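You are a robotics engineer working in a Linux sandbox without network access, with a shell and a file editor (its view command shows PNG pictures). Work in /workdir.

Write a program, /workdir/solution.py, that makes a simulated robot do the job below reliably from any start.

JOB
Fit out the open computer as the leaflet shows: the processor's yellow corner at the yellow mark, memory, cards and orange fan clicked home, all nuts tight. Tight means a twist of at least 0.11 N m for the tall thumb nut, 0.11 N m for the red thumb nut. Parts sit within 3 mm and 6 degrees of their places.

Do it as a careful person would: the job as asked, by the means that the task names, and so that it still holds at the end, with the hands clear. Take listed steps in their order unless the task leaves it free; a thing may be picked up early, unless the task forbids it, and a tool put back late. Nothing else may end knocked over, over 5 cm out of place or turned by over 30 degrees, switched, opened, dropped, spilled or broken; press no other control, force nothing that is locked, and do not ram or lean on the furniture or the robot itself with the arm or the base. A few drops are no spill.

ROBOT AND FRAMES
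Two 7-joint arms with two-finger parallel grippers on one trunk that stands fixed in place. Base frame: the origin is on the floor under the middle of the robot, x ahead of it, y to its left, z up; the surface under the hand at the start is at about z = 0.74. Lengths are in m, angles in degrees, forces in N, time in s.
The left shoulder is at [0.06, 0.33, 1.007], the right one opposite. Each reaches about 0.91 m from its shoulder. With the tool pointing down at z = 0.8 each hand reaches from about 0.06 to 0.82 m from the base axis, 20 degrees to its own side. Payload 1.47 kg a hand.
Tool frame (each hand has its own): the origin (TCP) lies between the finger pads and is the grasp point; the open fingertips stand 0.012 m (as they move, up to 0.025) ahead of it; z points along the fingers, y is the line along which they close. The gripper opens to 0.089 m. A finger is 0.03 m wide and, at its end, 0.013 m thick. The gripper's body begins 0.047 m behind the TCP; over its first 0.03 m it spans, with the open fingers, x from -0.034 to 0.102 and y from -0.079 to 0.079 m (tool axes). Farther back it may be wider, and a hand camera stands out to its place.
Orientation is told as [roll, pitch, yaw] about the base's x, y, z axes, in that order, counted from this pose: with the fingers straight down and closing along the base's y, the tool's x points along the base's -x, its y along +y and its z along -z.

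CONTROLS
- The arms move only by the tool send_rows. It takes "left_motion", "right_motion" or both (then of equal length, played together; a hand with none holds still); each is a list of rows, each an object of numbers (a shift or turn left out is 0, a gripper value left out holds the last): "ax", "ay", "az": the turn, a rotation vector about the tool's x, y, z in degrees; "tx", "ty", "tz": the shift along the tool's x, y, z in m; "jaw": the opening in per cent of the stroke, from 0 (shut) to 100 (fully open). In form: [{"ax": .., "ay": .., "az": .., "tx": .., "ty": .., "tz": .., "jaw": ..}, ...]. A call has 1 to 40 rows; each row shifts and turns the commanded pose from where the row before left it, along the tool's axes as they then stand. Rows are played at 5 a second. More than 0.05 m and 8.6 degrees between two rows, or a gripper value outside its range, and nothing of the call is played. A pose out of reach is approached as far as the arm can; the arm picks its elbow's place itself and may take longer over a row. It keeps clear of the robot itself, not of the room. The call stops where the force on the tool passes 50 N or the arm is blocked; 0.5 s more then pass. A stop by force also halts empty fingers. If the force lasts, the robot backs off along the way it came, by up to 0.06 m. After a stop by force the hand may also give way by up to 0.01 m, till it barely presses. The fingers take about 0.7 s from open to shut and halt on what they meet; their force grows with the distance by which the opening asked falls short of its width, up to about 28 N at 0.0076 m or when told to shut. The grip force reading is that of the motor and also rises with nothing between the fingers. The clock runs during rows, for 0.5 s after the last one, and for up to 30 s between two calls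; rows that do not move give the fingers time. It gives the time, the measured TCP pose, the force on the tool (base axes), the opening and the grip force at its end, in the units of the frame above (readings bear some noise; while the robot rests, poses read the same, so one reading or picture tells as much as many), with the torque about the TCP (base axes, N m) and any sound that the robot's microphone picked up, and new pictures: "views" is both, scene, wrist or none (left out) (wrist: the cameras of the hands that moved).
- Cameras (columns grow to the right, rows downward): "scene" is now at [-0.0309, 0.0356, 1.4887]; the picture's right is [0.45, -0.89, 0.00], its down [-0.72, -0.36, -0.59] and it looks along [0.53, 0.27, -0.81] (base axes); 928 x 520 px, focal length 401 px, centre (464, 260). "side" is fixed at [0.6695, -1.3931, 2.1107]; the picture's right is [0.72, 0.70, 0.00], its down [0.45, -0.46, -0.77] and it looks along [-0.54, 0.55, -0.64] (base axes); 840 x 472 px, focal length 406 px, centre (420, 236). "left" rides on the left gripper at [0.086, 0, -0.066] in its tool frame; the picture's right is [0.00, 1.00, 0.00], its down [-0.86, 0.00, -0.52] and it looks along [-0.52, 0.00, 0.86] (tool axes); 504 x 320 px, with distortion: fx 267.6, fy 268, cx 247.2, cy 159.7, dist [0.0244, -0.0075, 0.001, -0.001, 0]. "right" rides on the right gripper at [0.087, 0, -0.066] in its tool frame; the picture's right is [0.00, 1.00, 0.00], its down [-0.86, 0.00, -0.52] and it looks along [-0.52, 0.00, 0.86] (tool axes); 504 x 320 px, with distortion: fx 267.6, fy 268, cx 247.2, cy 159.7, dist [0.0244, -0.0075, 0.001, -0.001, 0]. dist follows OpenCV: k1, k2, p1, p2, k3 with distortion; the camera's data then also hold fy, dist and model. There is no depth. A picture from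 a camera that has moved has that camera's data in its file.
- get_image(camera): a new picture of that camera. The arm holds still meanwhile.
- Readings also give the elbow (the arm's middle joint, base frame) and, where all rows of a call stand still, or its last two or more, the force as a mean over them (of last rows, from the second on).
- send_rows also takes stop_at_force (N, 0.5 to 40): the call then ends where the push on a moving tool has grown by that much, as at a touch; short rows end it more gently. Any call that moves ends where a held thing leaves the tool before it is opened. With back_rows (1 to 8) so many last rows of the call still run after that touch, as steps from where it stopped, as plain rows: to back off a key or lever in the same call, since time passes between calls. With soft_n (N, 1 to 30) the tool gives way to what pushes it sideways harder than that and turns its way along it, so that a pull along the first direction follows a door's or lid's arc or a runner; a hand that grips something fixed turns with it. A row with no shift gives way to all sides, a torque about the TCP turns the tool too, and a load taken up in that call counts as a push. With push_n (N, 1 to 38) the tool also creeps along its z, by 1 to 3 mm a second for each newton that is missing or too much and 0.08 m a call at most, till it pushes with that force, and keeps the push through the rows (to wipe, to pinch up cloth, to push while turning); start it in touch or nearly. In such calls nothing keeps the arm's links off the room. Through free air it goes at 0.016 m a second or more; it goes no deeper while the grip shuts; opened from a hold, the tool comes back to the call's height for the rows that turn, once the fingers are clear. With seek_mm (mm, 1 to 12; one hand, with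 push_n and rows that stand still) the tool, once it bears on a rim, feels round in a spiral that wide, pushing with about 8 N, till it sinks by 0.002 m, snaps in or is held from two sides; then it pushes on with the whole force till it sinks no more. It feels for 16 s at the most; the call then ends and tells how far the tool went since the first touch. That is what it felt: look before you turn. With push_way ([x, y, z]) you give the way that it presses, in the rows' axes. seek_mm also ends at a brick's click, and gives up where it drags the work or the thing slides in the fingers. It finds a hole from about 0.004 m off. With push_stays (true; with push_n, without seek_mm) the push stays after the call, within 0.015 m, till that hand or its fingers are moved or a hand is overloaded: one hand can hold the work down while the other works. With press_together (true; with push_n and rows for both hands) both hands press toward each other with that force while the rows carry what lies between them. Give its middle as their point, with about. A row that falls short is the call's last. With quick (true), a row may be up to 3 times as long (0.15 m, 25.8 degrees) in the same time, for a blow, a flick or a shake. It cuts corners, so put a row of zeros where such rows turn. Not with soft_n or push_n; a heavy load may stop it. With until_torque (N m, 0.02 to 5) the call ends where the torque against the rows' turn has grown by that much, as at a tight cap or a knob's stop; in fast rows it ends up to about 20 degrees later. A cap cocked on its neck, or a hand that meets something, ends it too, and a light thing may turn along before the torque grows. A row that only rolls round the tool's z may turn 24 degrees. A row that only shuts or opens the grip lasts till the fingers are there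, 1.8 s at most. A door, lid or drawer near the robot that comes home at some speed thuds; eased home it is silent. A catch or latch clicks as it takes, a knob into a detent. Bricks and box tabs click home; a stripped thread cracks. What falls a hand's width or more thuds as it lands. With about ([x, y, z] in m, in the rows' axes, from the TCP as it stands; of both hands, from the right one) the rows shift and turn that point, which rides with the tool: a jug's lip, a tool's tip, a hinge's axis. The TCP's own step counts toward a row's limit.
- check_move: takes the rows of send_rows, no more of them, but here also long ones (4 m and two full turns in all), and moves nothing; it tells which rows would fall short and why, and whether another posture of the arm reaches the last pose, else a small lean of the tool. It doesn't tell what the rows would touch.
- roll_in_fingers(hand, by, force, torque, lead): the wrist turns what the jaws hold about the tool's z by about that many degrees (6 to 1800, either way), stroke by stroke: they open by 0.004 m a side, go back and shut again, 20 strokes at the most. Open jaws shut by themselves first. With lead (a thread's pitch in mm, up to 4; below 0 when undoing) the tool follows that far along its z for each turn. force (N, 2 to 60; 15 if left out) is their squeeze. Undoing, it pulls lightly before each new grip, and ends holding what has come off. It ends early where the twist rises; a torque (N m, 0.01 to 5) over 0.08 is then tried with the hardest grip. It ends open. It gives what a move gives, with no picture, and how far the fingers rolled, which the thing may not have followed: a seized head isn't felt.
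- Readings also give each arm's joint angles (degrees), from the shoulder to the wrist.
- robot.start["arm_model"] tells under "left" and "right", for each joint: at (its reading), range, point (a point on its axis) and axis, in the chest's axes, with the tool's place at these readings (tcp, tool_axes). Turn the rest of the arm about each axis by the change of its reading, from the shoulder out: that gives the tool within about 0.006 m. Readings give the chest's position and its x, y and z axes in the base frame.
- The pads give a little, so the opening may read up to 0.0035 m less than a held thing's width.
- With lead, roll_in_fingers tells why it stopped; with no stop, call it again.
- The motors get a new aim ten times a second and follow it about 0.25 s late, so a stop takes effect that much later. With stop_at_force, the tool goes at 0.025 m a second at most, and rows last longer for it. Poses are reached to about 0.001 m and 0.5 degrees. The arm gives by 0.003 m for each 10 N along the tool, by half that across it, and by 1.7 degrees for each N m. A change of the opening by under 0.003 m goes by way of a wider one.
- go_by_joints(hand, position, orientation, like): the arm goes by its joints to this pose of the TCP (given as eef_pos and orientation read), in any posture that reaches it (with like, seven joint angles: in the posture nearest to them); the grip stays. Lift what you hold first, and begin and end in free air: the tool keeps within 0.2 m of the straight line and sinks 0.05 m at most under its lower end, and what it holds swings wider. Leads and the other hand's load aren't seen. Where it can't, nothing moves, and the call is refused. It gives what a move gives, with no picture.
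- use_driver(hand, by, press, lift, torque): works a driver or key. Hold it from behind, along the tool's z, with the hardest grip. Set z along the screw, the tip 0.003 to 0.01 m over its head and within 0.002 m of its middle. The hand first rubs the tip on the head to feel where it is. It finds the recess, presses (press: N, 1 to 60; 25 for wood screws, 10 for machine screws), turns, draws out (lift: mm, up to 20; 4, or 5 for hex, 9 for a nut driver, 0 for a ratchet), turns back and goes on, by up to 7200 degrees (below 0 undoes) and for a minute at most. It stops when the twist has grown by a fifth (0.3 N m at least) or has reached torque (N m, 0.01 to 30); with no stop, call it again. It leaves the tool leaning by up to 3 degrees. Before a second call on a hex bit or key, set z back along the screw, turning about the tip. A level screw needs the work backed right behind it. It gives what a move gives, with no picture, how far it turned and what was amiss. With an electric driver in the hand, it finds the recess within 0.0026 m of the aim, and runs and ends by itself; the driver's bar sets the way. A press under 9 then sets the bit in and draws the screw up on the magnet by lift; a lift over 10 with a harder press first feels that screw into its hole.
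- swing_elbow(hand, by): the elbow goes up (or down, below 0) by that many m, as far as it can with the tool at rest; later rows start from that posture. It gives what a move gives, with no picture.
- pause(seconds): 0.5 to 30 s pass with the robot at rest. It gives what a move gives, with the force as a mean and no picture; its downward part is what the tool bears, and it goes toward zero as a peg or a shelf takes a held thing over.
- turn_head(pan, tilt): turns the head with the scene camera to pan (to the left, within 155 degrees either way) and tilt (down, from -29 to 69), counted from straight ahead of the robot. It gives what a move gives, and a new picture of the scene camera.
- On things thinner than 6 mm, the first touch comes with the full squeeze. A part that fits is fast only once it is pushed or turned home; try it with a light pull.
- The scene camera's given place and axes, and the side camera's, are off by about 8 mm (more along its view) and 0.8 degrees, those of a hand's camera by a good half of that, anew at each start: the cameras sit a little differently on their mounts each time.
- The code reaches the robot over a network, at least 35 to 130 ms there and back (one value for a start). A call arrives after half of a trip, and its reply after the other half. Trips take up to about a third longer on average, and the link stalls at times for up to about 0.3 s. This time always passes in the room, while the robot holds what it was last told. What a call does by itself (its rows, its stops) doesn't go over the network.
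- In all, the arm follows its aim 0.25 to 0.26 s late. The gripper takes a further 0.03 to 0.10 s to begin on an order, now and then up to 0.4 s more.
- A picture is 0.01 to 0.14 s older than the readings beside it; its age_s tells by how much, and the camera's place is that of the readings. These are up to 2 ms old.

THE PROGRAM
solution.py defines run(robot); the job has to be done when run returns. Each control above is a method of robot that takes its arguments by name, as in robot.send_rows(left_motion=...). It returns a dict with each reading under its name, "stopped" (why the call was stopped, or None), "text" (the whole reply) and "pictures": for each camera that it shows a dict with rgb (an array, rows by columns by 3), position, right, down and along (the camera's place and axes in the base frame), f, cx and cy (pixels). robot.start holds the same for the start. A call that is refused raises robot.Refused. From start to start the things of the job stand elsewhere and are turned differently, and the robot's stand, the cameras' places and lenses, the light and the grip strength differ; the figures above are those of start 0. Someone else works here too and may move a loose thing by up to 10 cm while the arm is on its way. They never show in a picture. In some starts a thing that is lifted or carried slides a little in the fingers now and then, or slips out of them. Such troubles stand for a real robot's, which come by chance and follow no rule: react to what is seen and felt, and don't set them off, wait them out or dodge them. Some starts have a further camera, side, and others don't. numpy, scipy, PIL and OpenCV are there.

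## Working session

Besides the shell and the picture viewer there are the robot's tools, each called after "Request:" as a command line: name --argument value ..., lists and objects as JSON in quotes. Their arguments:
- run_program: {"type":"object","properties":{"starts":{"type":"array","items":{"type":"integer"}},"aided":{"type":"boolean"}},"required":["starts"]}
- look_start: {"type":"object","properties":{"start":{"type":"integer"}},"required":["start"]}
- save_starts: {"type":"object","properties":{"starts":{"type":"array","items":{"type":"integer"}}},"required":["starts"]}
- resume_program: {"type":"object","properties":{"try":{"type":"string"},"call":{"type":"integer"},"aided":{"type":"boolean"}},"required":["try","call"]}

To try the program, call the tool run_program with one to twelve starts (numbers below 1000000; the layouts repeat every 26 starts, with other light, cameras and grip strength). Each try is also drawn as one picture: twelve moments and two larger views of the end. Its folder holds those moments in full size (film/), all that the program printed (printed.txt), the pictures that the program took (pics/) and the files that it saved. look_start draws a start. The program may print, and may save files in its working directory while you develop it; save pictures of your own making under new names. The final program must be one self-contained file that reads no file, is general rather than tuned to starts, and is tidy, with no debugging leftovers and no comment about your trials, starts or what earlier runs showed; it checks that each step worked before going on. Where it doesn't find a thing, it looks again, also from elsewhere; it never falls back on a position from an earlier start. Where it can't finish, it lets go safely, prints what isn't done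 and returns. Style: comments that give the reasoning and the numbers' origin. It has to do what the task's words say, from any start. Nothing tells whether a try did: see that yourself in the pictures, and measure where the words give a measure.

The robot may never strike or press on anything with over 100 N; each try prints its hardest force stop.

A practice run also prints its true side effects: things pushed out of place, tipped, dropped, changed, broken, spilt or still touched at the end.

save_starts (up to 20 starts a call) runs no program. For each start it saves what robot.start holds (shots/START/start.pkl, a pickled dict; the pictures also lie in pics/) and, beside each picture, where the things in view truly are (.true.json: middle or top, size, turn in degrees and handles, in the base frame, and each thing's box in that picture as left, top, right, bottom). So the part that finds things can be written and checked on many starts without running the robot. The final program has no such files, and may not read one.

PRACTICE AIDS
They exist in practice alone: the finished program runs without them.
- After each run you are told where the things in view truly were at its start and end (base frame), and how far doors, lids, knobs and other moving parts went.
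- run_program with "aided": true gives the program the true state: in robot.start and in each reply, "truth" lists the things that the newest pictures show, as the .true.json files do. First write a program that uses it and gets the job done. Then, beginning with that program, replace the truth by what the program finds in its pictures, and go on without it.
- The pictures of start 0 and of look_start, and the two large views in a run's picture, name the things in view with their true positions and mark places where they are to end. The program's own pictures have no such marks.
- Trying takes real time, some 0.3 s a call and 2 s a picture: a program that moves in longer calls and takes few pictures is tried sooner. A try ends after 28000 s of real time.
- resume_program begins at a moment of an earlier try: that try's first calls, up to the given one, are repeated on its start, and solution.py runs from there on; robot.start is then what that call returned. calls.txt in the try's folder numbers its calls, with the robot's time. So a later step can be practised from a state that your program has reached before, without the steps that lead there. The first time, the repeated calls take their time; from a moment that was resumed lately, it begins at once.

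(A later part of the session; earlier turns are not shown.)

```bash
cd /workdir && cat src/20_models.py; cat dev/ls.sh dev/lg.sh
```

```text
# -------------------------------------------------------------------- models
# All sizes were measured in the hand cameras' pictures.  A part's frame has its origin in
# the middle of the part and, when the part is home, the axes of the case.

# A paint looks different where it faces up and where it faces sideways, so it has two shades.
SHADES, SIDE = 32, 1
(ANY, CLOTH, GREEN, BLUE, RED, YELLOW, ORANGE, WOOD, BLACK, DARK, METAL, WHITE, TEAL, GOLD,
 VENEER, PRINT) = range(0, SHADES, 2)


def box(paint, x, y, z, kind=BOX):
    """Each extent is (from, to), or one number for that much to either side of 0."""
    ends = np.array([sorted(e) if np.ndim(e) else (-e, e) for e in (x, y, z)], float)
    return Solids(pose(ends.mean(1))[None], np.diff(ends).T / 2, np.array([kind]), np.array([paint]))


def rod(paint, radius, x, y, z):
    """The one coordinate that is given as (from, to) names the axis."""
    axis = [np.ndim(e) for e in (x, y, z)].index(1)
    solid = box(paint, radius, radius, np.ptp((x, y, z)[axis]) / 2, ROD)
    return solid.at(pose([np.mean(e) for e in (x, y, z)], (90 * Y, 90 * X, 0 * Z)[axis]))


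def tray(paint, x, y, z, wall):
    """Four walls, given by their outer faces."""
    return Solids.join([box(paint, (x[0], x[0] + wall), y, z), box(paint, (x[1] - wall, x[1]), y, z),
                        box(paint, x, (y[0], y[0] + wall), z), box(paint, x, (y[1] - wall, y[1]), z)])


def edges_of(half, kind):
    """Points and directions along the edges of one solid, about 4 mm apart."""
    if kind == ROD:
        turn = np.linspace(0, 2 * np.pi, int(8 + half[0]), endpoint=False)
        c, s = np.cos(turn), np.sin(turn)
        return [np.column_stack([c * half[0], s * half[0], 0 * c + z, -s, c, 0 * c])
                for z in (-half[2], half[2])]
    ring = [(-1, -1), (1, -1), (1, 1), (-1, 1)] if kind == BOX else [(-1, -1), (1, -1), (-1, 1)]
    lines = [((*a, z), (*b, z)) for a, b in zip(ring, ring[1:] + ring[:1]) for z in (-1, 1)]
    out = []
    for a, b in half * np.array(lines + [((*a, -1), (*a, 1)) for a in ring]):
        count = int(min(norm(b - a) / 4 + 0.3, 20))
        share = (np.arange(count)[:, None] + 1) / (count + 1)
        out.append(np.hstack([a + share * (b - a), np.tile(unit(b - a), (count, 1))]))
    return out


def skin_of(solids, count):
    """Points spread evenly over the outside: places, normals, paints and the area of each."""
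    faces = 4 * solids.half.prod(1, keepdims=True) / solids.half
    pick = np.searchsorted(np.cumsum(faces) / faces.sum(), RANDOM.random(20 * count))
    which, axis = np.divmod(pick, 3)
    normal = np.eye(3)[axis] * RANDOM.choice((-1, 1), (len(pick), 1))
    p = np.where(normal != 0, normal, RANDOM.uniform(-1, 1, normal.shape))
    curved = (solids.kind[which] == ROD) & (axis < 2)
    p[curved, :2] = normal[curved, :2] = unit(p[curved, :2])
    R = solids.T[which, :3, :3]
    normal = np.einsum('nij,nj->ni', R, normal)
    p = np.einsum('nij,nj->ni', R, p * solids.half[which]) + solids.T[which, :3, 3]
    keep = np.flatnonzero(solids.contain(p - 0.02 * normal) & ~solids.contain(p + 0.02 * normal))
    area = 2 * faces.sum() * len(keep) / len(p)
    # Farthest-point thinning spreads them much more evenly than chance would.
    spots, chosen = np.hstack([p, 5 * normal])[keep], [0]
    gap = norm(spots - spots[0])
    while len(chosen) < min(count, len(keep)):
        chosen.append(gap.argmax())
        gap = np.minimum(gap, norm(spots - spots[chosen[-1]]))
    keep = keep[chosen]
    return p[keep], normal[keep], solids.paint[which[keep]], area / len(keep)


def resting_sides(solids, edge_points):
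    """The directions that may point up on a table: faces of the hull with the centre of mass over them."""
    hull = ConvexHull(np.vstack([edge_points, *solids[solids.kind != ROD].corners()])).equations
    centre = np.average(solids.T[:, :3, 3], 0, solids.half.prod(1))
    feet = centre - (hull[:, :3] @ centre + hull[:, 3])[:, None] * hull[:, :3]
    return -hull[(feet @ hull[:, :3].T + hull[:, 3]).max(1) < 1e-3, :3]


class Model:
    """The solids of a thing, with sample points on their edges and on their outside."""

    def __init__(self, name, solids, points=160, loose=True, yaw=180):
        self.name, self.solids, self.loose, self.yaw = name, Solids.join(solids), loose, yaw
        edges = [np.vstack(edges_of(h, k)) for h, k in zip(self.solids.half, self.solids.kind)]
        self.edge_point = np.vstack([apply(T, e[:, :3]) for T, e in zip(self.solids.T, edges)])
        self.edge_way = np.vstack([e[:, 3:] @ T[:3, :3].T for T, e in zip(self.solids.T, edges)])
        self.skin, self.normal, self.paint, self.area = skin_of(self.solids, points)
        self.shades = np.union1d(self.paint, self.paint + SIDE)
        self.corners = self.solids.corners().reshape(-1, 3)
        self.radius = norm(self.corners).max()
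        self.ups = resting_sides(self.solids, self.edge_point) if loose else Z[None]
        # Turned about its first solid, which is its most striking one, it looks much the same.
        pivot = pose(self.solids.T[0, :3, 3])
        turns = [0 * Z, 180 * Z, 180 * X, 180 * Y, 90 * Z, -90 * Z, 90 * X, -90 * X]
        self.lookalikes = pivot @ pose(turn=turns[:8 if loose else 1 + yaw // 180]) @ inverse(pivot)


def fitting(paint, x, y, top):
    """A glossy block on the board; its sides mirror the board's green."""
    return Solids.join([box(GREEN, x, y, (12, top - 2)), box(paint, x, y, (top - 2, top))])


SOCKET = (-81, 7.6)
CASE = Model('case', [
    box(METAL, (-165.5, 153), 135, (0, 7)),
    box(GREEN, (-162.5, 36.2), (-126, 76.2), (7, 11.7)),
    *(box(METAL, (-165.5, 153), (133.3 * s, 135.2 * s), (7, 25.2)) for s in (-1, 1)),
    box(METAL, (-165.5, -163.8), 135.2, (7, 93.6)),
    box(BLACK, (153, 165), 134.5, (0, 93.6)),
    Solids.join([
        box(BLACK, 22.4, 22.4, (12, 14)), box(GOLD, 16.35, 16.35, (14, 14.2)),
        *(box(BLACK, (11, 22.2), (20, 22.2), (12, 19)).at(spin(Z, a)) for a in (0, 90, 180, 270)),
        *(box(BLACK, (20, 22.2), (11, 22.2), (12, 19)).at(spin(Z, a)) for a in (0, 90, 180, 270)),
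        *(rod(paint, 2.3, x, 0, z) for x in (-50, 50) for paint, z in ((GREEN, (12, 31)), (METAL, (31, 33))))
    ]).at(pose((*SOCKET, 0))),
    box(YELLOW, (-115.5, -97.3), (-26.8, -8.7), (11.7, 12.2), WEDGE),
    *(rod(paint, 2.6, -111 + 12 * k, 55.8, z) for k in range(6) for paint, z in ((GREEN, (12, 20)), (METAL, (20, 21)))),
    *(fitting(BLUE, (x - 4.55, x + 4.55), (-62.6, 77.7), 18.5) for x in (-1.7, 22.3)),
    fitting(WHITE, (-126.7, -35.2), (-73.2, -64.2), 18.4),
    fitting(WHITE, (-126.7, -97.3), (-117.3, -108.3), 18.4),
    fitting(DARK, (-20.2, 14), (-115.5, -86.4), 17.8),
    fitting(METAL, (-163.8, -152.2), (-41.3, 60.5), 29.5),
    *(tray(BLACK, (40.7, 148), (y - 8.4, y + 8.4), (7, 32), 2.6) for y in (45.7, 69.7, 93.7)),
    *(box(BLACK, (43, 146), (y - 6, y + 6), (7, 7.1)) for y in (45.7, 69.7, 93.7)),
    *(tray(BLACK, (105.3, 137.4), (y - 33.7, y + 33.7), (7, 27.2), 2.8) for y in (-16.4, -92.9)),
    *(rod(METAL, radius, 66.3, y, z) for y in (21.5, 117.9) for radius, z in ((4.4, (7, 77)), (2.5, (77, 93)))),
    tray(METAL, (-160, -1.7), (77.8, 126), (7, 24), 3)], points=700, loose=False)

PROCESSOR = Model('processor', [
    box(GREEN, 19, 19, (-2.25, -0.75)), box(WHITE, 16.2, 16.2, (-0.75, 2.25)),
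    box(YELLOW, (-16, -3.1), (-16, -3.1), (2, 2.3), WEDGE)])
SINK = Model('heat sink', [
    box(METAL, 27, 27, (-11, 17.6)), box(METAL, 60, 9, (-12.5, -10.5)), box(ORANGE, 18, 18, (-17.5, -12.5)),
    *(rod(BLACK, 2.6, x, 0, (-12.55, -10.45)) for x in (-50, 50))])
TALL_NUT = Model('tall thumb nut', [
    rod(GOLD, 8.7, 0, 0, (12, 23)), rod(GOLD, 5.1, 0, 0, (-23.5, 12)), rod(BLACK, 2.5, 0, 0, (-23.55, -22))])
RED_NUT = Model('red thumb nut', [
    rod(RED, 10.5, 0, 0, (-0.6, 9.5)), rod(RED, 6.6, 0, 0, (-10, -0.6)), rod(BLACK, 2.5, 0, 0, (-10.05, -9))])
TOP_FAN = Model('orange fan', [box(BLACK, 29.7, 29.7, (-9.5, 9.2)), rod(ORANGE, 27, 0, 0, (0, 9.4))])
MEMORY = Model('memory stick', [
    box(BLUE, 3.1, 66.2, (-9, 16.5)), box(GREEN, 0.8, 66.2, (-16.5, -9)),
    box(WHITE, 3.15, 20.5, (-3, 9.8))])
GRAPHICS = Model('graphics card', [
    box(RED, (-72, 73), (4.8, 6.4), (-24.6, 27.7)), box(GOLD, (-33.9, 49.1), (4.8, 6.4), (-32, -24.6)),
    box(METAL, (-73, -72), (-8.7, 8), (-24.6, 32)), box(RED, (-42, 52), (-8.3, 4.8), (-20, 24.6)),
    rod(BLACK, 18.5, 4.7, (-8.4, 0), 2)])
NETWORK = Model('network card', [
    box(GREEN, (-35.5, 36.5), (4.8, 6.4), (-24.6, 28)), box(GOLD, (2, 23.2), (4.8, 6.4), (-32, -24.6)),
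    box(METAL, (-36.5, -35.5), (-8.7, 8), (-24.6, 32)), box(DARK, (-1.9, 24), (-1.6, 4.8), (-2.4, 23.3)),
    box(METAL, (-35.5, -17.7), (-7.8, 4.8), (-12.3, 1.2))])
CASE_FAN = Model('case fan', [box(BLACK, 12.2, 29.5, 29.6), rod(METAL, 11.5, (-12.4, 12.4), 0, 0)])
DISK = Model('disk drive', [
    box(METAL, 50, 4.7, 35), box(WHITE, 36, 4.75, (-20, 13)), box(TEAL, 36, 4.75, (13, 25))])
BAR = Model('clamp bar', [box(YELLOW, 9, 60, 5), *(rod(BLACK, 2.8, 0, y, (-5.05, 5.05)) for y in (-48.2, 48.2))])
SUPPLY = Model('power supply', [box(DARK, 74.8, 20, 41), box(WHITE, 35.5, 20.05, (-12.7, 27))])

RACK = Model('rack', [
    box(WOOD, 143.5, 80.5, (0, 10.5)),
    *(box(WOOD, (x - 4.5, x + 4.5), 70, (10, 18.5)) for x in (-126.5, -84.5)),
    *(box(WOOD, (x - 8, x + 8), (46 * s, 63 * s), (10, 30)) for x in (-126.5, -84.5) for s in (-1, 1)),
    box(WOOD, (-46, -37), (-15.5, 18.5), (10, 18.5)), box(WOOD, (-57, -38), (45.5, 56.5), (10, 19)),
    box(WOOD, (-4, 5), 48, (10, 18.5)), box(WOOD, (-14, -6), 41, (10, 23)),
    *(box(WOOD, (x - 8.5, x + 8.5), 54, (10, 25.7)) for x in (42.3, 84.3, 126.3))], points=300, loose=False)
PEG_BOARD = Model('peg board', [box(WOOD, 110, 24.8, (0, 9.7)), box(WOOD, (75, 95.5), 10, (9.7, 18))], loose=False)
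LEAFLET = Model('leaflet', [
    box(WHITE, (0, 4), 209, (4, 340)).at(spin(Y, 30)), box(PRINT, (-0.1, 1), 200, (13, 330)).at(spin(Y, 30)),
    box(WHITE, (0, 180), 209, (0, 4))], points=400, loose=False, yaw=15)
# Where parts normally stand in the rack; a search begins there as well as everywhere else.
RACK_SLOTS = {MEMORY: pose([(-126.8, 0, 28), (-84.8, 0, 28)]), NETWORK: pose([(-48.8, 13, 44)], -90 * Z),
              GRAPHICS: pose([(-6.2, 7.5, 44)], -90 * Z), DISK: pose([(x, 0, 47) for x in (42.5, 84.5, 126.5)], 90 * Z)}


def fingertip(width):
    """How far the fingertips stand ahead of the TCP; they swing on 55 mm links."""
    return np.sqrt(55 ** 2 - (width / 2 - 9.035) ** 2) - 30.039


def fingers(width):
    y, tip = width / 2, fingertip(width)
    one = Solids.join([box(ANY, 16, (y, y + 6), (tip - 41, tip)), box(ANY, 9, (y, y + 12.5), (tip - 41, tip - 5)),
                       box(ANY, 15, (y, y + 26), (tip - 52, tip - 35)),
                       box(ANY, 15, (y, y + 30), (tip - 70, tip - 52))])
    return Solids.join([one, one.at(spin(Z, 180))])


def palm(width):
    """The gripper's body and the wrist's end; the knuckles swing out as the fingers open."""
    return Solids.join([box(ANY, 8, np.interp(width, (0, 20, 60, 89), (60, 68, 81, 85)), (-90, -44)),
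                        box(ANY, (-27, 36), 51, (-155, -47)), box(ANY, (-57, -27), 17, (-120, -84)),
                        rod(ANY, 42, 0, 0, (-270, -155))])


CAMERA = Solids.join([box(ANY, (73, 111), 21, (-100, -67)), box(ANY, (36, 90), 17, (-128, -95))])
#!/bin/bash
# ls.sh START t0 t1 [width] [run]: terse log
/workdir/dev/lg.sh ${5:-022}_start$1 $2 $3 400 | grep -av "locate case\|RECOVER\| identify \| INSPECT\| held \[" | sed -E 's/ moved \[[^]]*\] \[[^]]*\]//; s/ dt[0-9.]+//; s/STOP stopped in row ([0-9]+) \((left|right) hand\):?/row\1/; s/the (left|right) tool went since the first touch/went/; s/^([0-9]+) \. se /\1 /; s/ \[0\. 0\. 0\.\]//; s/([0-9])\.[0-9]?([] ])/\1\2/g; s/-0([] ])/0\1/g' | cut -c1-${4:-150}
#!/bin/bash
# lg.sh RUN from to [width]: compact log between robot times
awk -v a=$2 -v b=$3 '$1>=a && $1<=b' /workdir/runs/$1/log.txt | grep -v ' view [0-9]\| \. go' | sed -E 's/^ *([0-9]+)\.[0-9] c *[0-9]+ #[0-9]+ +/\1 /; s/stop_at_force=/saf/; s/ +/ /g; s/\[ /[/g; s/ \]/]/g; s/the force on the tool changed by as much as was asked.*/touch/; s/stopped: //; s/(left|right) joints allow[^]]*\]( \| )?//' | cut -c1-${4:-170}
```

```bash
cd /workdir && grep -a "PRINT\|STEP" runs/032_start414/log.txt | cut -c1-170 | head -60; echo; grep -a "PRINT\|STEP" runs/032_start407/log.txt | cut -c1-170
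```

```text
 365.1 c 323 #145    PRINT heat sink: the heat sink met something above its place
 638.3 c 350 #225    PRINT tall thumb nut: the tall thumb nut is not where it was
1190.8 c 432 #360    PRINT memory stick: the memory stick slipped out of the fingers
1202.7 c 433 #366    PRINT memory stick: the fingers met something before they were round the memory stick
1228.0 c 437 #379    PRINT memory stick: the fingers met something before they were round the memory stick
1255.2 c 441 #392    PRINT memory stick: the fingers met something before they were round the memory stick
1280.3 c 444 #405    PRINT memory stick: the fingers met something before they were round the memory stick
1304.5 c 448 #418    PRINT memory stick: the fingers met something before they were round the memory stick
1330.1 c 452 #431    PRINT memory stick: the fingers met something before they were round the memory stick
1334.1 c 452 #432  PRINT FAIL the memory stick could not be put in
1359.5 c 456 #445    PRINT memory stick: the fingers met something before they were round the memory stick
1383.6 c 460 #458    PRINT memory stick: the fingers met something before they were round the memory stick
1411.0 c 464 #471    PRINT memory stick: the fingers met something before they were round the memory stick
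1437.2 c 468 #484    PRINT memory stick: the fingers met something before they were round the memory stick
1462.1 c 473 #497    PRINT memory stick: the fingers met something before they were round the memory stick
1490.7 c 477 #510    PRINT memory stick: the fingers met something before they were round the memory stick
1516.3 c 482 #523    PRINT memory stick: the fingers met something before they were round the memory stick
1520.4 c 482 #524  PRINT FAIL the memory stick could not be put in

1489.3 c 350 #526    PRINT disk drive: the disk drive did not go in
1534.4 c 354 #543    PRINT disk drive: the disk drive did not go in
```

```bash
cd /workdir && cat src/62_eyes.py src/50_arms.py
```

```text
# --------------------------------------------------------------------- looking
# How far a thing may be from where it is thought to be, in mm and degrees.  Neighbouring edge
# points err alike, so a spread that is to hold its own against them is a quarter of the true one.
STILL = np.array([4, 4, 0.2, 0.3, 0.3, 4])  # measured before, and not touched since
GRIPPED = np.array([0.2, 0.05, 0.2, 0.1, 0.5, 0.1])  # in the tool's axes, as the fingers shut on it
SLID = np.array([1.5, 0.1, 3, 0.3, 5, 0.3])  # the pads fix all but two slides and a swing
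SLIDES = np.array([(x, 0, z, 0, swing, 0) for x, z, swing in (
    (0, 0, 0), (0, 6, 0), (0, 12, 0), (6, 0, 0), (-6, 0, 0), (0, 2, 10), (0, 2, -10))], float)
SEATED = np.array([0.5, 0.5, 0.05, 0.1, 0.1, 1])
STUCK = pose([8 * Z] + [6 * Z] * 4, 12 * np.array([0 * Z, X, -X, Y, -Y]))  # ways to stick above the seat
ON_STUD = np.array([0.1, 0.1, 2, 0.1, 0.1, 0.1])
DRIFT = np.array([1.5, 1.5, 0.01, 0.002, 0.002, 0.5])  # the case stands loose and creeps as parts go in


def upright(thing):
    """Of the poses in which a part looks alike, the one with z most nearly up; a lying nut gets a level y."""
    if thing.model not in KINDS:
        return thing.T
    kind = KINDS[thing.model]
    T = max(thing.T @ kind.twins, key=lambda T: T[2, 2])
    return T @ spin(Z, np.degrees(np.arctan2(T[2, 1], T[2, 0]))) if kind.round and abs(T[2, 2]) < 0.99 else T


class Eyes:
    """Takes pictures with the hand cameras and keeps the bench's things up to date by them."""

    def __init__(self, bench):
        self.bench = bench

    def look(self, hand):
        picture = hand.picture()
        tools = {h: h.tool for h in self.bench.hands}
        # The picture and the readings each tell the tool's pose with a noise of their own.
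        tools[hand] = nudged(hand.tool, difference(camera_pose(picture) @ inverse(MOUNT), hand.tool) / 2)
        robot = Solids.join([part for h, T in tools.items() for part in (
            fingers(h.width).at(T), palm(h.width).at(T), h.arm.solids(h.joints))] + [CAMERA.at(tools[self.bench.other(hand)])])
        robot.half = robot.half + 1
        view = View(picture, hand, tools, robot, hand.mount)
        view.gain = hand.gain
        return view

    def look_at(self, hand, spots, distance):
        """One view of each spot, from directions that differ and that nothing blocks."""
        bench, other, views = self.bench, self.bench.other(hand), []
        turns = FROM_ASIDE if other.load else FROM_ABOVE
        turns, scales = np.tile(turns, (3, 1, 1)), np.repeat([1, 1.25, 1.6], len(turns))
        sight = (turns @ hand.mount)[:, :3, :3] @ unit(Z - 0.15 * Y)  # the fingers hide the picture's foot
        if not other.load:
            bench.park(other)
        fixed, screens = bench.round_about(hand), Solids.join([bench.obstacles(), gripper(other.width).at(other.tool)])
        for spot in spots:
            tools = shifted(turns, spot - (distance * scales)[:, None] * sight - turns[:, :3, :3] @ hand.mount[:3, 3])
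            joints, strain = hand.arm.postures(tools)
            cost = (strain + np.abs(joints - hand.joints).max(2) / 150).min(1) + 3 * scales
            cost += RANDOM.random(len(cost)) / 2  # so that a second look round differs from the first
            cost[(clearance(hand.body(), tools, fixed) < 15) | (norm((tools - other.tool)[:, :3, 3]) < APART)] = np.inf
            cost += 2 * (clearance(box(ANY, 1, 1, 1), pose(spot - 30 * sight), screens, -200 * sight) < 0)
            for view in views:
                toward = view.camera[:3, 3] - spot
                apart = norm(unit(toward) + sight) + norm(view.camera[:3, 0] - (tools @ hand.mount)[:, :3, 0]) / 4
                cost += 3 * np.exp(-(apart / 0.6) ** 2) * (norm(toward) < 1.5 * distance)
            for k in np.argsort(cost)[:min(np.isfinite(cost).sum(), 4)]:
                try:
                    bench.travel(hand, tools[k], alone=False)
                except Mishap:
                    continue
                views.append(self.look(hand))
                break
        return views

    def cover(self, hand):
        """Views of the table as far as the hand sees it, row by row; each shows about 560 x 360 mm."""
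        bench = self.bench
        xs, ys = (np.linspace(a + 70, b - 80, n) for (a, b), n in ((bench.x, 3), (bench.y, 6)))
        spots = np.array([(x, y, TABLE) for k, y in enumerate(ys) for x in xs[::(-1) ** k]])
        spots = spots[(norm(spots - hand.arm.shoulder) < 1000) & (spots[:, 1] < hand.arm.shoulder[1] + 500)]
        return self.look_at(hand, [spot for spot in spots if not bench.under_leaflet(spot)], 290)

    def identify(self, views, wanted, near=None, patient=True):
        """Search the views for those of the things that are lost, all over the table or `near` a spot.

        The clearest finds are taken first, and the pixels that they explain count no more.  Later
        rounds go through the table in bands, as a false trail in one could outweigh a faint true one.
        The second tries resting poses only: two black fans side by side look like one lying across them.
        """
        bench = self.bench
        x, y = (bench.x + (-30, 30), bench.y + (-30, 30)) if near is None else near[:2, None] + (-170, 170)
        canvases = [Canvas(view, bench.known) for view in views]
        for least, floating, bands, free in ((0.55, 8, 1, 1), (0.45, 8, 2, 0), (0.45, 8, 4, 1), (0.33, 25, 3, 1))[:3 + patient]:
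            for thing in [t for t in wanted if t.T is None and t.seat is None]:
                model, seeds = thing.model, [] if thing.last is None else [*thing.last @ spin(Z, (0, 180))]
                if model in RACK_SLOTS and bench.rack.T is not None:
                    seeds += [slot for T in bench.rack.T @ spin(Z, (0, 180)) for slot in T @ RACK_SLOTS[model]]
                finds = []
                for band in itertools.pairwise(np.linspace(*y, 1 + (bands if model.loose and near is None else 1))):
                    # The leaflet leans against the wall at the back.
                    found, like, met = search(model, canvases, bench.known, x + (300 * (model is LEAFLET), 0), band,
                                              [T for T in seeds if band[0] < T[1, 3] < band[1]], free and model.loose)
                    plausible = (like > 0.3 * (met < 0.55) and not bench.under_leaflet(found.T[:3, 3])
                                 and -10 < gap_of(found, bench.known) < floating + 10 * (bench.rack.T is None))
                    if plausible and met > least if model.loose else met > (0.1 if like > 0.8 or model is RACK else 0.2):
                        finds.append((met, found))
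                if finds:
                    met, found = max(finds, key=lambda find: find[0])
                    thing.T = upright(found)
                    thing.sure = not model.loose or met > 0.6 and thing.T[2, 2] > 0.9995 and model.radius > 30
                    for canvas in canvases:
                        canvas.paint(thing, keep=True)

    def survey(self):
        """Find the table, the case and everything else, and calibrate the cameras on them."""
        bench, hand = self.bench, self.bench.left
        views = []
        for goal in OVERVIEW:
            bench.travel(hand, goal)
            views.append(self.look(hand))
        hand.gain[:] = balance(views)
        bench.set_table(find_table(views))
        self.identify(views, [bench.leaflet])
        views += self.cover(hand)
        self.identify(views[:3] + views[3::4], [bench.case])
        if bench.case.T is None:
            raise Mishap('the case is nowhere to be seen')
        close = self.look_at(hand, apply(bench.case.T, np.array([(-90, 40, 0), (-90, -60, 0), (60, -60, 0), (60, 60, 0)])), 260)
        fit([bench.case], views[:3] + close, bench.known, [LEVEL], (16, 12, 8, 5), calibrate=True)
        fit([bench.case], views + close, bench.known, [LEVEL], (6, 4, 3, 2), shaky=True, calibrate=True)
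        bench.set_table(find_table(views + close))
        bench.leaflet.lose()
        self.identify(views, bench.things, patient=False)
        self.settle_rack(views)
        things = bench.known[1:]
        fit(things, views + close, bench.known, [freedom(t) for t in things], (3, 2), shaky=True, calibrate=True)
        # The right camera is calibrated on what the left one has measured.
        corner = min(apply(bench.case.T, CASE.corners * (0.7, 0.7, 0)), key=lambda p: norm(p - bench.right.arm.shoulder))
        more = self.cover(bench.right) + self.look_at(bench.right, corner + np.array([120 * X, 0 * X]), 280)
        bench.right.gain[:] = balance(more)
        things = [t for t in things if t is not bench.leaflet]
        fit(things, more, bench.known, [STILL / 20] * len(things), (12, 8, 5, 3, 2), shaky=True, calibrate=True)
        self.identify(views + more, bench.things)

    def settle_rack(self, views):
        """The rack shows best once the parts in it are explained, and it must have them in its slots."""
        bench, rack = self.bench, self.bench.rack
        if rack.T is not None:
            rack.lose()
        self.identify(views, [rack])
        parts, turns = [t for t in bench.known if t.model in RACK_SLOTS], spin(Z, (0, 180))
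        options = [] if rack.T is None else [*rack.T @ turns]
        options += [T @ inverse(slot) for t in parts if t.T[2, 2] > 0.99 for T in t.T @ turns for slot in RACK_SLOTS[t.model]]
        if options:
            rack.T = max(options, key=lambda T: sum(norm((T @ RACK_SLOTS[t.model] - t.T)[:, :3, 3]).min() < 15 for t in parts))
            refit(rack, views, bench.known)
            rack.sure = True

    def review(self, views):
        """Mark as lost the things whose colours are plainly missing where they should show."""
        bench = self.bench
        canvases = [Canvas(view, bench.known) for view in views]
        for thing in bench.known:
            if (thing.model.loose or thing.model in (RACK, PEG_BOARD)) and not thing.hand and thing.seat is None:
                _, like, pixels = np.sum([c.paint(thing) for c in canvases], 0)
                if like < -0.5 * pixels - 100:
                    thing.lose()

    def measure(self, thing, views):
        """Fit a thing anew to close views; if it does not show in them where it was, it is lost."""
        bench = self.bench
        thing.lose()
        found, like, met = polish(thing.model, thing.last[None], [Canvas(v, bench.known) for v in views], bench.known)
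        if thing.model.loose:
            met = settle(found, views, bench.known)
        if met > 0.5 and like > 0 or met > 0.35 and like > 0.5:
            thing.T, thing.sure, thing.views = upright(found), True, views

    def look_round(self, spots, distance):
        """Views of the spots by the left hand, unless only the right is free or it is much nearer."""
        hand = min(self.bench.hands, key=lambda h: norm(spots[0] - h.arm.shoulder) + 80 * (h.name == 'right') + FAR * bool(h.load))
        return self.look_at(hand, spots, distance)

    def inspect(self, thing):
        """Measure a thing closely from three sides; if it is not there, search round about, then everywhere."""
        bench, views = self.bench, []
        if thing.T is not None:
            views = self.look_round([thing.T[:3, 3]] * 3, 220 + thing.model.radius / 2 * (not thing.model.loose))
            self.measure(thing, views)
        if thing.T is None and thing.last is not None:
            spot = np.append(thing.last[:2, 3], TABLE + 20)
            views += self.look_round(spot + 40 * np.array([X, Y, -X, -Y]), 300)
            self.review(views)
            self.identify(views, bench.things, spot)
        if thing.T is None:
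            views = [view for hand in bench.hands if not hand.load for view in self.cover(hand)]
            self.review(views)
            self.identify(views, bench.things)
        if thing.T is None:
            raise Mishap(f'the {thing.model.name} is nowhere to be seen')

    def locate(self, thing, views):
        """Measure anew a thing that should be where it was; the newest view must show it there."""
        bench, first = self.bench, thing.T
        if thing.hand:
            return self.locate_held(thing, views)
        spread = DRIFT if thing is bench.case else STILL
        share, count = fit([thing], views[-1:], bench.known, [spread], (8, 5, 3, 2))
        if share * count < 0.25 * count - (20 if thing is bench.case else 2):  # a load may hide nearly all of the case
            thing.T, thing.sure = first, False
            raise Mishap(f'the {thing.model.name} is not where it was')
        thing.T = first
        if thing.views and thing.model.loose:
            settle(thing, thing.views + views, bench.known)
        else:
            fit([thing], views, bench.known, [spread], (8, 5, 3, 2), shaky=True)
        bench.carry_seated()

    def locate_held(self, thing, views):
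        """A held thing sits as it was gripped, unless it plainly fits better where it may have slid to."""
        first, known, reaches = thing.T, self.bench.known, (12, 8, 5, 3, 2)
        share = fit([thing], views, known, [GRIPPED], reaches, shaky=True)[0]
        if share < 0.6 or stray(thing, first) > 2.5:
            options = [(first, GRIPPED, 1.2)] + [(T, SLID, 1) for T in nudged(first, SLIDES)]
            if best_fit(thing, views, known, options, reaches, shaky=True) < 0.25:
                thing.T = first

    def inspect_held(self, hand):
        """Its own camera sees a load from one side only, so the other one measures where it has slid to."""
        bench, thing = self.bench, hand.load
        goal = shifted(hand.aim, (max(bench.x[0] + 130, 440), 130, HIGH + 90) - bench.place(thing)[:3, 3])
        thing.sure = True
        bench.travel(hand, goal)
        views = self.look_at(bench.other(hand), [bench.place(thing)[:3, 3]] * 3, 260)
        if len(views) > 1:
            self.locate_held(thing, views)

    def locate_seated(self, thing, views, home):
        """A part that was let go in its place is there, unless it plainly fits better otherwise."""
        bench = self.bench
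        fit([bench.case], views, bench.known, [DRIFT], (8, 5, 3, 2), shaky=True)
        bench.carry_seated()
        T = min(bench.case.T @ home @ KINDS[thing.model].turns, key=lambda T: stray(thing, T))
        if thing.model is PROCESSOR:  # too flat for a tilt to show; colours tell which corner is the yellow one
            share = best_fit(thing, views, bench.known, [(T, PLUMB / 4, 1)], (8, 6, 4, 3, 2))
            canvases = [Canvas(view, [t for t in bench.known if t is not thing]) for view in views]
            thing.T = max(thing.T @ spin(Z, range(0, 360, 90)),
                          key=lambda T: sum(c.paint(Thing(PROCESSOR, T))[0] for c in canvases))
            return share
        options = [(T, SEATED, 1.15), (T, LOOSE / 4, 1), (thing.T, LOOSE / 4, 1)]
        share = best_fit(thing, views, bench.known, options)
        if share < 0.6:
            share = best_fit(thing, views, bench.known, options + [(stuck, LOOSE / 4, 1) for stuck in T @ STUCK])
        return share

    def inspect_seated(self, thing, home):
        """Measure from three sides a part that should be in its place or nearly so."""
        views = self.look_round([thing.T[:3, 3]] * 3, 220)
        if self.locate_seated(thing, views, home) > 0.4:
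            thing.sure = True
        else:
            self.measure(thing, views)

    def locate_nut(self, nut, views, home):
        """Measure how far down its stud a nut is."""
        bench = self.bench
        self.locate(bench.case, views)
        best_fit(nut, views, bench.known, [(bench.case.T @ shifted(home, up * Z), ON_STUD, 1) for up in (0, 3, 6)])
        nut.seat = inverse(bench.case.T) @ nut.T
# ----------------------------------------------------------------------- arms
DOWN = np.diag([-1.0, 1, -1, 1])  # the tool at roll, pitch and yaw 0
STROKE = 89.0
MOUNT = pose((86.4, 0, -65.7), -31.14 * Y) @ spin(Z, 90)  # where the robot takes a hand's camera to be


class Mishap(Exception):
    """A step went otherwise than planned; the work loop looks again and plans anew."""


class Refusal(Mishap):
    """The robot would not take an order, and nothing moved."""


def tool_pose(position, angles):
    return pose(position, Rotation.from_euler('xyz', angles, degrees=True).as_rotvec(degrees=True)) @ DOWN


def camera_pose(picture):
    along = unit(np.array(picture['along']))
    return frame(along, unit(np.cross(along, picture['right'])), 1000 * np.array(picture['position']))


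def gripper(width):
    return Solids.join([fingers(min(width, STROKE)), palm(width), CAMERA])


def limb(start, end, radius):
    way = unit(end - start)
    across = unit(np.cross(way, np.eye(3)[np.abs(way).argmin()]))
    return rod(ANY, radius, 0, 0, (-radius, norm(end - start) + radius)).at(frame(way, across, start))


class Arm:
    """The kinematics of one arm, from the robot's own model of it."""

    def __init__(self, start, name):
        model = start['arm_model'][name]
        chest = frame(*np.array(start['chest axes'])[[2, 1]], 1000 * np.array(start['chest position']))
        self.at, self.limits = np.array(model['at']), np.array(model['range']).T
        self.points = apply(chest, 1000 * np.array(model['point']))
        self.axes = unit(np.array(model['axis']) @ chest[:3, :3].T)
        self.first = chest @ frame(*np.array(model['tool_axes'])[[2, 1]], 1000 * np.array(model['tcp']))
        self.shoulder, elbow, wrist = self.points[[1, 3, 5]]
        self.roll_sign = np.sign(self.axes[6] @ self.first[:3, 2])
        forearm = self.axes[4] * np.sign(self.axes[4] @ (wrist - elbow))
        bulge = wrist + 52 * self.axes[5] * np.sign(self.axes[5] @ np.cross(Z, wrist - self.shoulder) * self.shoulder[1])
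        # Upper arm, forearm, its bulge on the outer side and wrist, each by the last joint that moves it.
        self.limbs = {2: limb(self.shoulder, elbow, 60), 3: limb(wrist - 340 * forearm, wrist, 48),
                      4: limb(bulge - 90 * forearm, bulge, 42),
                      5: limb(wrist, self.first[:3, 3] - 247 * self.first[:3, 2], 45)}

    def links(self, joints):
        """How each of the seven links is displaced at these joint angles."""
        steps = pose(self.points) @ pose(turn=(joints - self.at)[..., None] * self.axes) @ pose(-self.points)
        return np.stack(list(itertools.accumulate(np.moveaxis(steps, -3, 0), np.matmul)), -3)

    def tool(self, joints):
        return self.links(joints)[..., 6, :, :] @ self.first

    def solids(self, joints):
        links = self.links(joints)
        return Solids.join([solid.at(links[k]) for k, solid in self.limbs.items()])

    def room(self, joints, fixed):
        """The gap between the lower arm and the solids, up to 10 mm, at each of these joint angles."""
        links = self.links(joints)
        gaps = [clearance(self.limbs[k], links[..., k, :, :], fixed, enough=10) for k in (3, 4, 5)]
        return np.min(gaps, 0).reshape(joints.shape[:-1])

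    def excess(self, tools):
        """How far the poses are out of reach, and the way from the shoulder to their wrists.

        The wrist lies 247 mm behind the TCP and 76 mm off the tool's axis.  The straight arm
        is 649 mm long; 643 leaves the elbow bent by some 15 degrees.
        """
        wrist = tools[..., :3, 3] - 247 * tools[..., :3, 2] - self.shoulder
        along = np.sum(wrist * tools[..., :3, 2], -1)
        return np.hypot(along, norm(np.cross(wrist, tools[..., :3, 2])) - 76) - 643, wrist

    def within_reach(self, tools):
        excess, wrist = self.excess(tools)
        return shifted(tools, -1.1 * np.maximum(excess, 0)[..., None] * unit(wrist * (1, 1, 0)))

    def postures(self, tools):
        """For each pose, joint angles with three places of the elbow, and their strain (inf: none).

        Five joints set the TCP and the tool's axis (damped least squares); the last one rolls it.
        """
        excess, wrist = self.excess(tools)
        joints = np.tile([[-0.8 * swivel, 17, swivel, 92, 0, 69, 0] for swivel in (0, 25, -25)], (len(tools), 1, 1))
        joints[..., 0] += np.degrees(np.arctan2(wrist[:, 1:2], wrist[:, :1])) * np.sign(self.axes[0, 2])
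        goal, free = tools[:, None], np.array([1, 1, 0, 1, 1, 1, 0])[:, None]
        for _ in range(18):
            links = self.links(joints)
            now = links[..., 6:, :, :] @ self.first
            axes = np.einsum('...kij,kj->...ki', links[..., :3, :3], self.axes)
            points = np.einsum('...kij,kj->...ki', links[..., :3, :3], self.points) + links[..., :3, 3]
            J = free * np.concatenate([np.cross(axes, now[..., :3, 3] - points), np.cross(axes, 250 * now[..., :3, 2])], -1)
            miss = goal - now[..., 0, :, :]
            miss = np.concatenate([miss[..., :3, 3], 250 * miss[..., :3, 2]], -1)
            step = np.degrees(np.linalg.solve(J @ np.swapaxes(J, -1, -2) + 100 * np.eye(7), J @ miss[..., None])[..., 0])
            joints += step / np.maximum(np.abs(step).max(-1, keepdims=True) / 30, 1)
        roll = inverse(self.tool(joints)) @ goal
        joints[..., 6] = self.roll_sign * np.degrees(np.arctan2(roll[..., 1, 0], roll[..., 0, 0]))
        # Rows need some room in every joint, and a wrist that is neither straight nor folded up.
        valid = ((norm(miss) < 3) & (excess[:, None] < 1)
                 & (np.abs(joints - self.limits.mean(0)) < np.ptp(self.limits, axis=0) / 2 - 12).all(-1))
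        strain = (np.abs(joints[..., 2]) / 100 + np.interp(joints[..., 5], (-20, 5, 30, 115, 140), (9, 2, 0, 0, 9))
                  + np.interp(np.abs(joints[..., 4]), (70, 140), (0, 2)) + np.interp(excess, (-33, -8, 0), (0, 0.7, 1.5))[:, None])
        return joints, np.where(valid & (strain < 9), strain, np.inf)

    def course(self, fixed, *tools):
        """As postures, for the first of several stacks of poses that rows pass through, clear of `fixed`."""
        joints, strain = (a.reshape(len(tools), -1, *a.shape[1:]) for a in self.postures(np.vstack(tools)))
        free = (np.ptp(joints, axis=0).max(-1) < 100) & (self.room(joints, fixed).min(0) > 6)
        return joints[0], np.where(free, strain.mean(0), np.inf)


class Hand:
    """One arm with its gripper and camera.  `readings` is shared by both hands."""

    def __init__(self, robot, name, readings):
        self.robot, self.name, self.readings = robot, name, readings
        self.arm = Arm(robot.start, name)
        self.aim = self.tool  # the commanded pose, from which rows count
        self.meant = self.aim  # the pose last asked for, which may be out of reach
        self.mount, self.gain = MOUNT.copy(), np.ones(3)
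        self.load = self.grip = None

    @property
    def tool(self):
        return tool_pose(1000 * np.array(self.readings[self.name + '_eef_pos']), self.readings[self.name + '_orientation'])

    @property
    def joints(self):
        return np.array(self.readings[self.name + '_joint angles'])

    @property
    def width(self):
        return float(np.clip(1000 * self.readings[self.name + '_width'], 0, STROKE))

    def body(self):
        """The gripper and its load, in the tool's frame."""
        return Solids.join([gripper(self.width)] + ([self.load.model.solids.at(self.load.T)] if self.load else []))

    def heard(self, words):
        return words in self.readings['text']

    def hold(self, thing, grip, T):
        self.load, self.grip = thing, grip
        thing.hand, thing.T, thing.seat, thing.fast, thing.views = self, T, None, False, []

    def let_go(self):
        thing, self.load = self.load, None
        thing.hand, thing.T, thing.sure = None, self.tool @ thing.T, False
        return thing

    def call(self, control, aim=None, **arguments):
        """Give an order that moves this hand, by plan to `aim`; returns whether it was stopped."""
        try:
            self.readings.update(getattr(self.robot, control)(**arguments))
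        except self.robot.Refused as reason:
            raise Refusal(f'the robot refused: {reason}') from reason
        stopped = bool(self.readings['stopped']) or self.heard('leant on')
        self.aim = self.tool if stopped or aim is None else aim
        if self.load and (self.heard('left the tool') or self.width < self.grip['width'] * 0.4):
            thing = self.let_go()
            thing.lose()
            raise Mishap(f'the {thing.model.name} slipped out of the fingers')
        return stopped

    def send(self, rows, aim=None, **more):
        return self.call('send_rows', aim, **{self.name + '_motion': rows}, **more)

    def go(self, goal, joints, halvings=3):
        """Go by the joints.  With a load the robot refuses some long swings that it takes in halves."""
        angles = Rotation.from_matrix((goal @ DOWN)[:3, :3]).as_euler('xyz', degrees=True)
        try:
            stopped = self.call('go_by_joints', goal, hand=self.name, position=(goal[:3, 3] / 1000).tolist(),
                                orientation=angles.tolist(), like=joints.tolist())
        except Refusal:
            if not halvings or np.abs(joints - self.joints).max() < 20:
                raise
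            middle = (self.joints + joints) / 2
            self.go(self.arm.tool(middle), middle, halvings - 1)
            return self.go(goal, joints, halvings - 1)
        if stopped:
            raise Mishap('the arm was stopped on its way')

    def follow(self, path, **more):
        """Play rows through these poses; where the tool may give way, its aim is where it ends."""
        steps = inverse(np.vstack([self.aim[None], path[:-1]])) @ path
        rows = [dict(zip(('tx', 'ty', 'tz', 'ax', 'ay', 'az'), row))
                for row in np.hstack([steps[:, :3, 3] / 1000, turn_of(steps)]).tolist()]
        return self.send(rows, None if 'push_n' in more else path[-1], **more)

    def slide(self, goal, touch=None, step=10):
        """Go straight to the goal in rows of `step` mm; returns whether a push of `touch` N stopped it.

        Where the line is out of reach, even at its start, the tool keeps as near to it as it can.
        """
        start = self.meant if np.allclose(self.arm.within_reach(self.meant), self.aim, atol=0.01) else self.aim
        way, self.meant = difference(goal, start), goal
        count = min(int(max(norm(way[:3]) / step, norm(way[3:]) / 6)) + 1, 40)
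        path = self.arm.within_reach(nudged(start, np.outer(np.arange(1, count + 1) / count, way)))
        return self.follow(path, **({'stop_at_force': touch} if touch else {}))

    def jaw(self, width):
        self.send([{'jaw': float(min(100 * width / STROKE, 100))}], self.aim)

    def pushing(self, force, way=-Z):
        """The arguments for a call that keeps up this force in this direction (base axes)."""
        return dict(push_n=force, push_way=(way @ self.aim[:3, :3]).tolist())

    def picture(self):
        return self.robot.get_image(camera=self.name)['pictures'][self.name]
```

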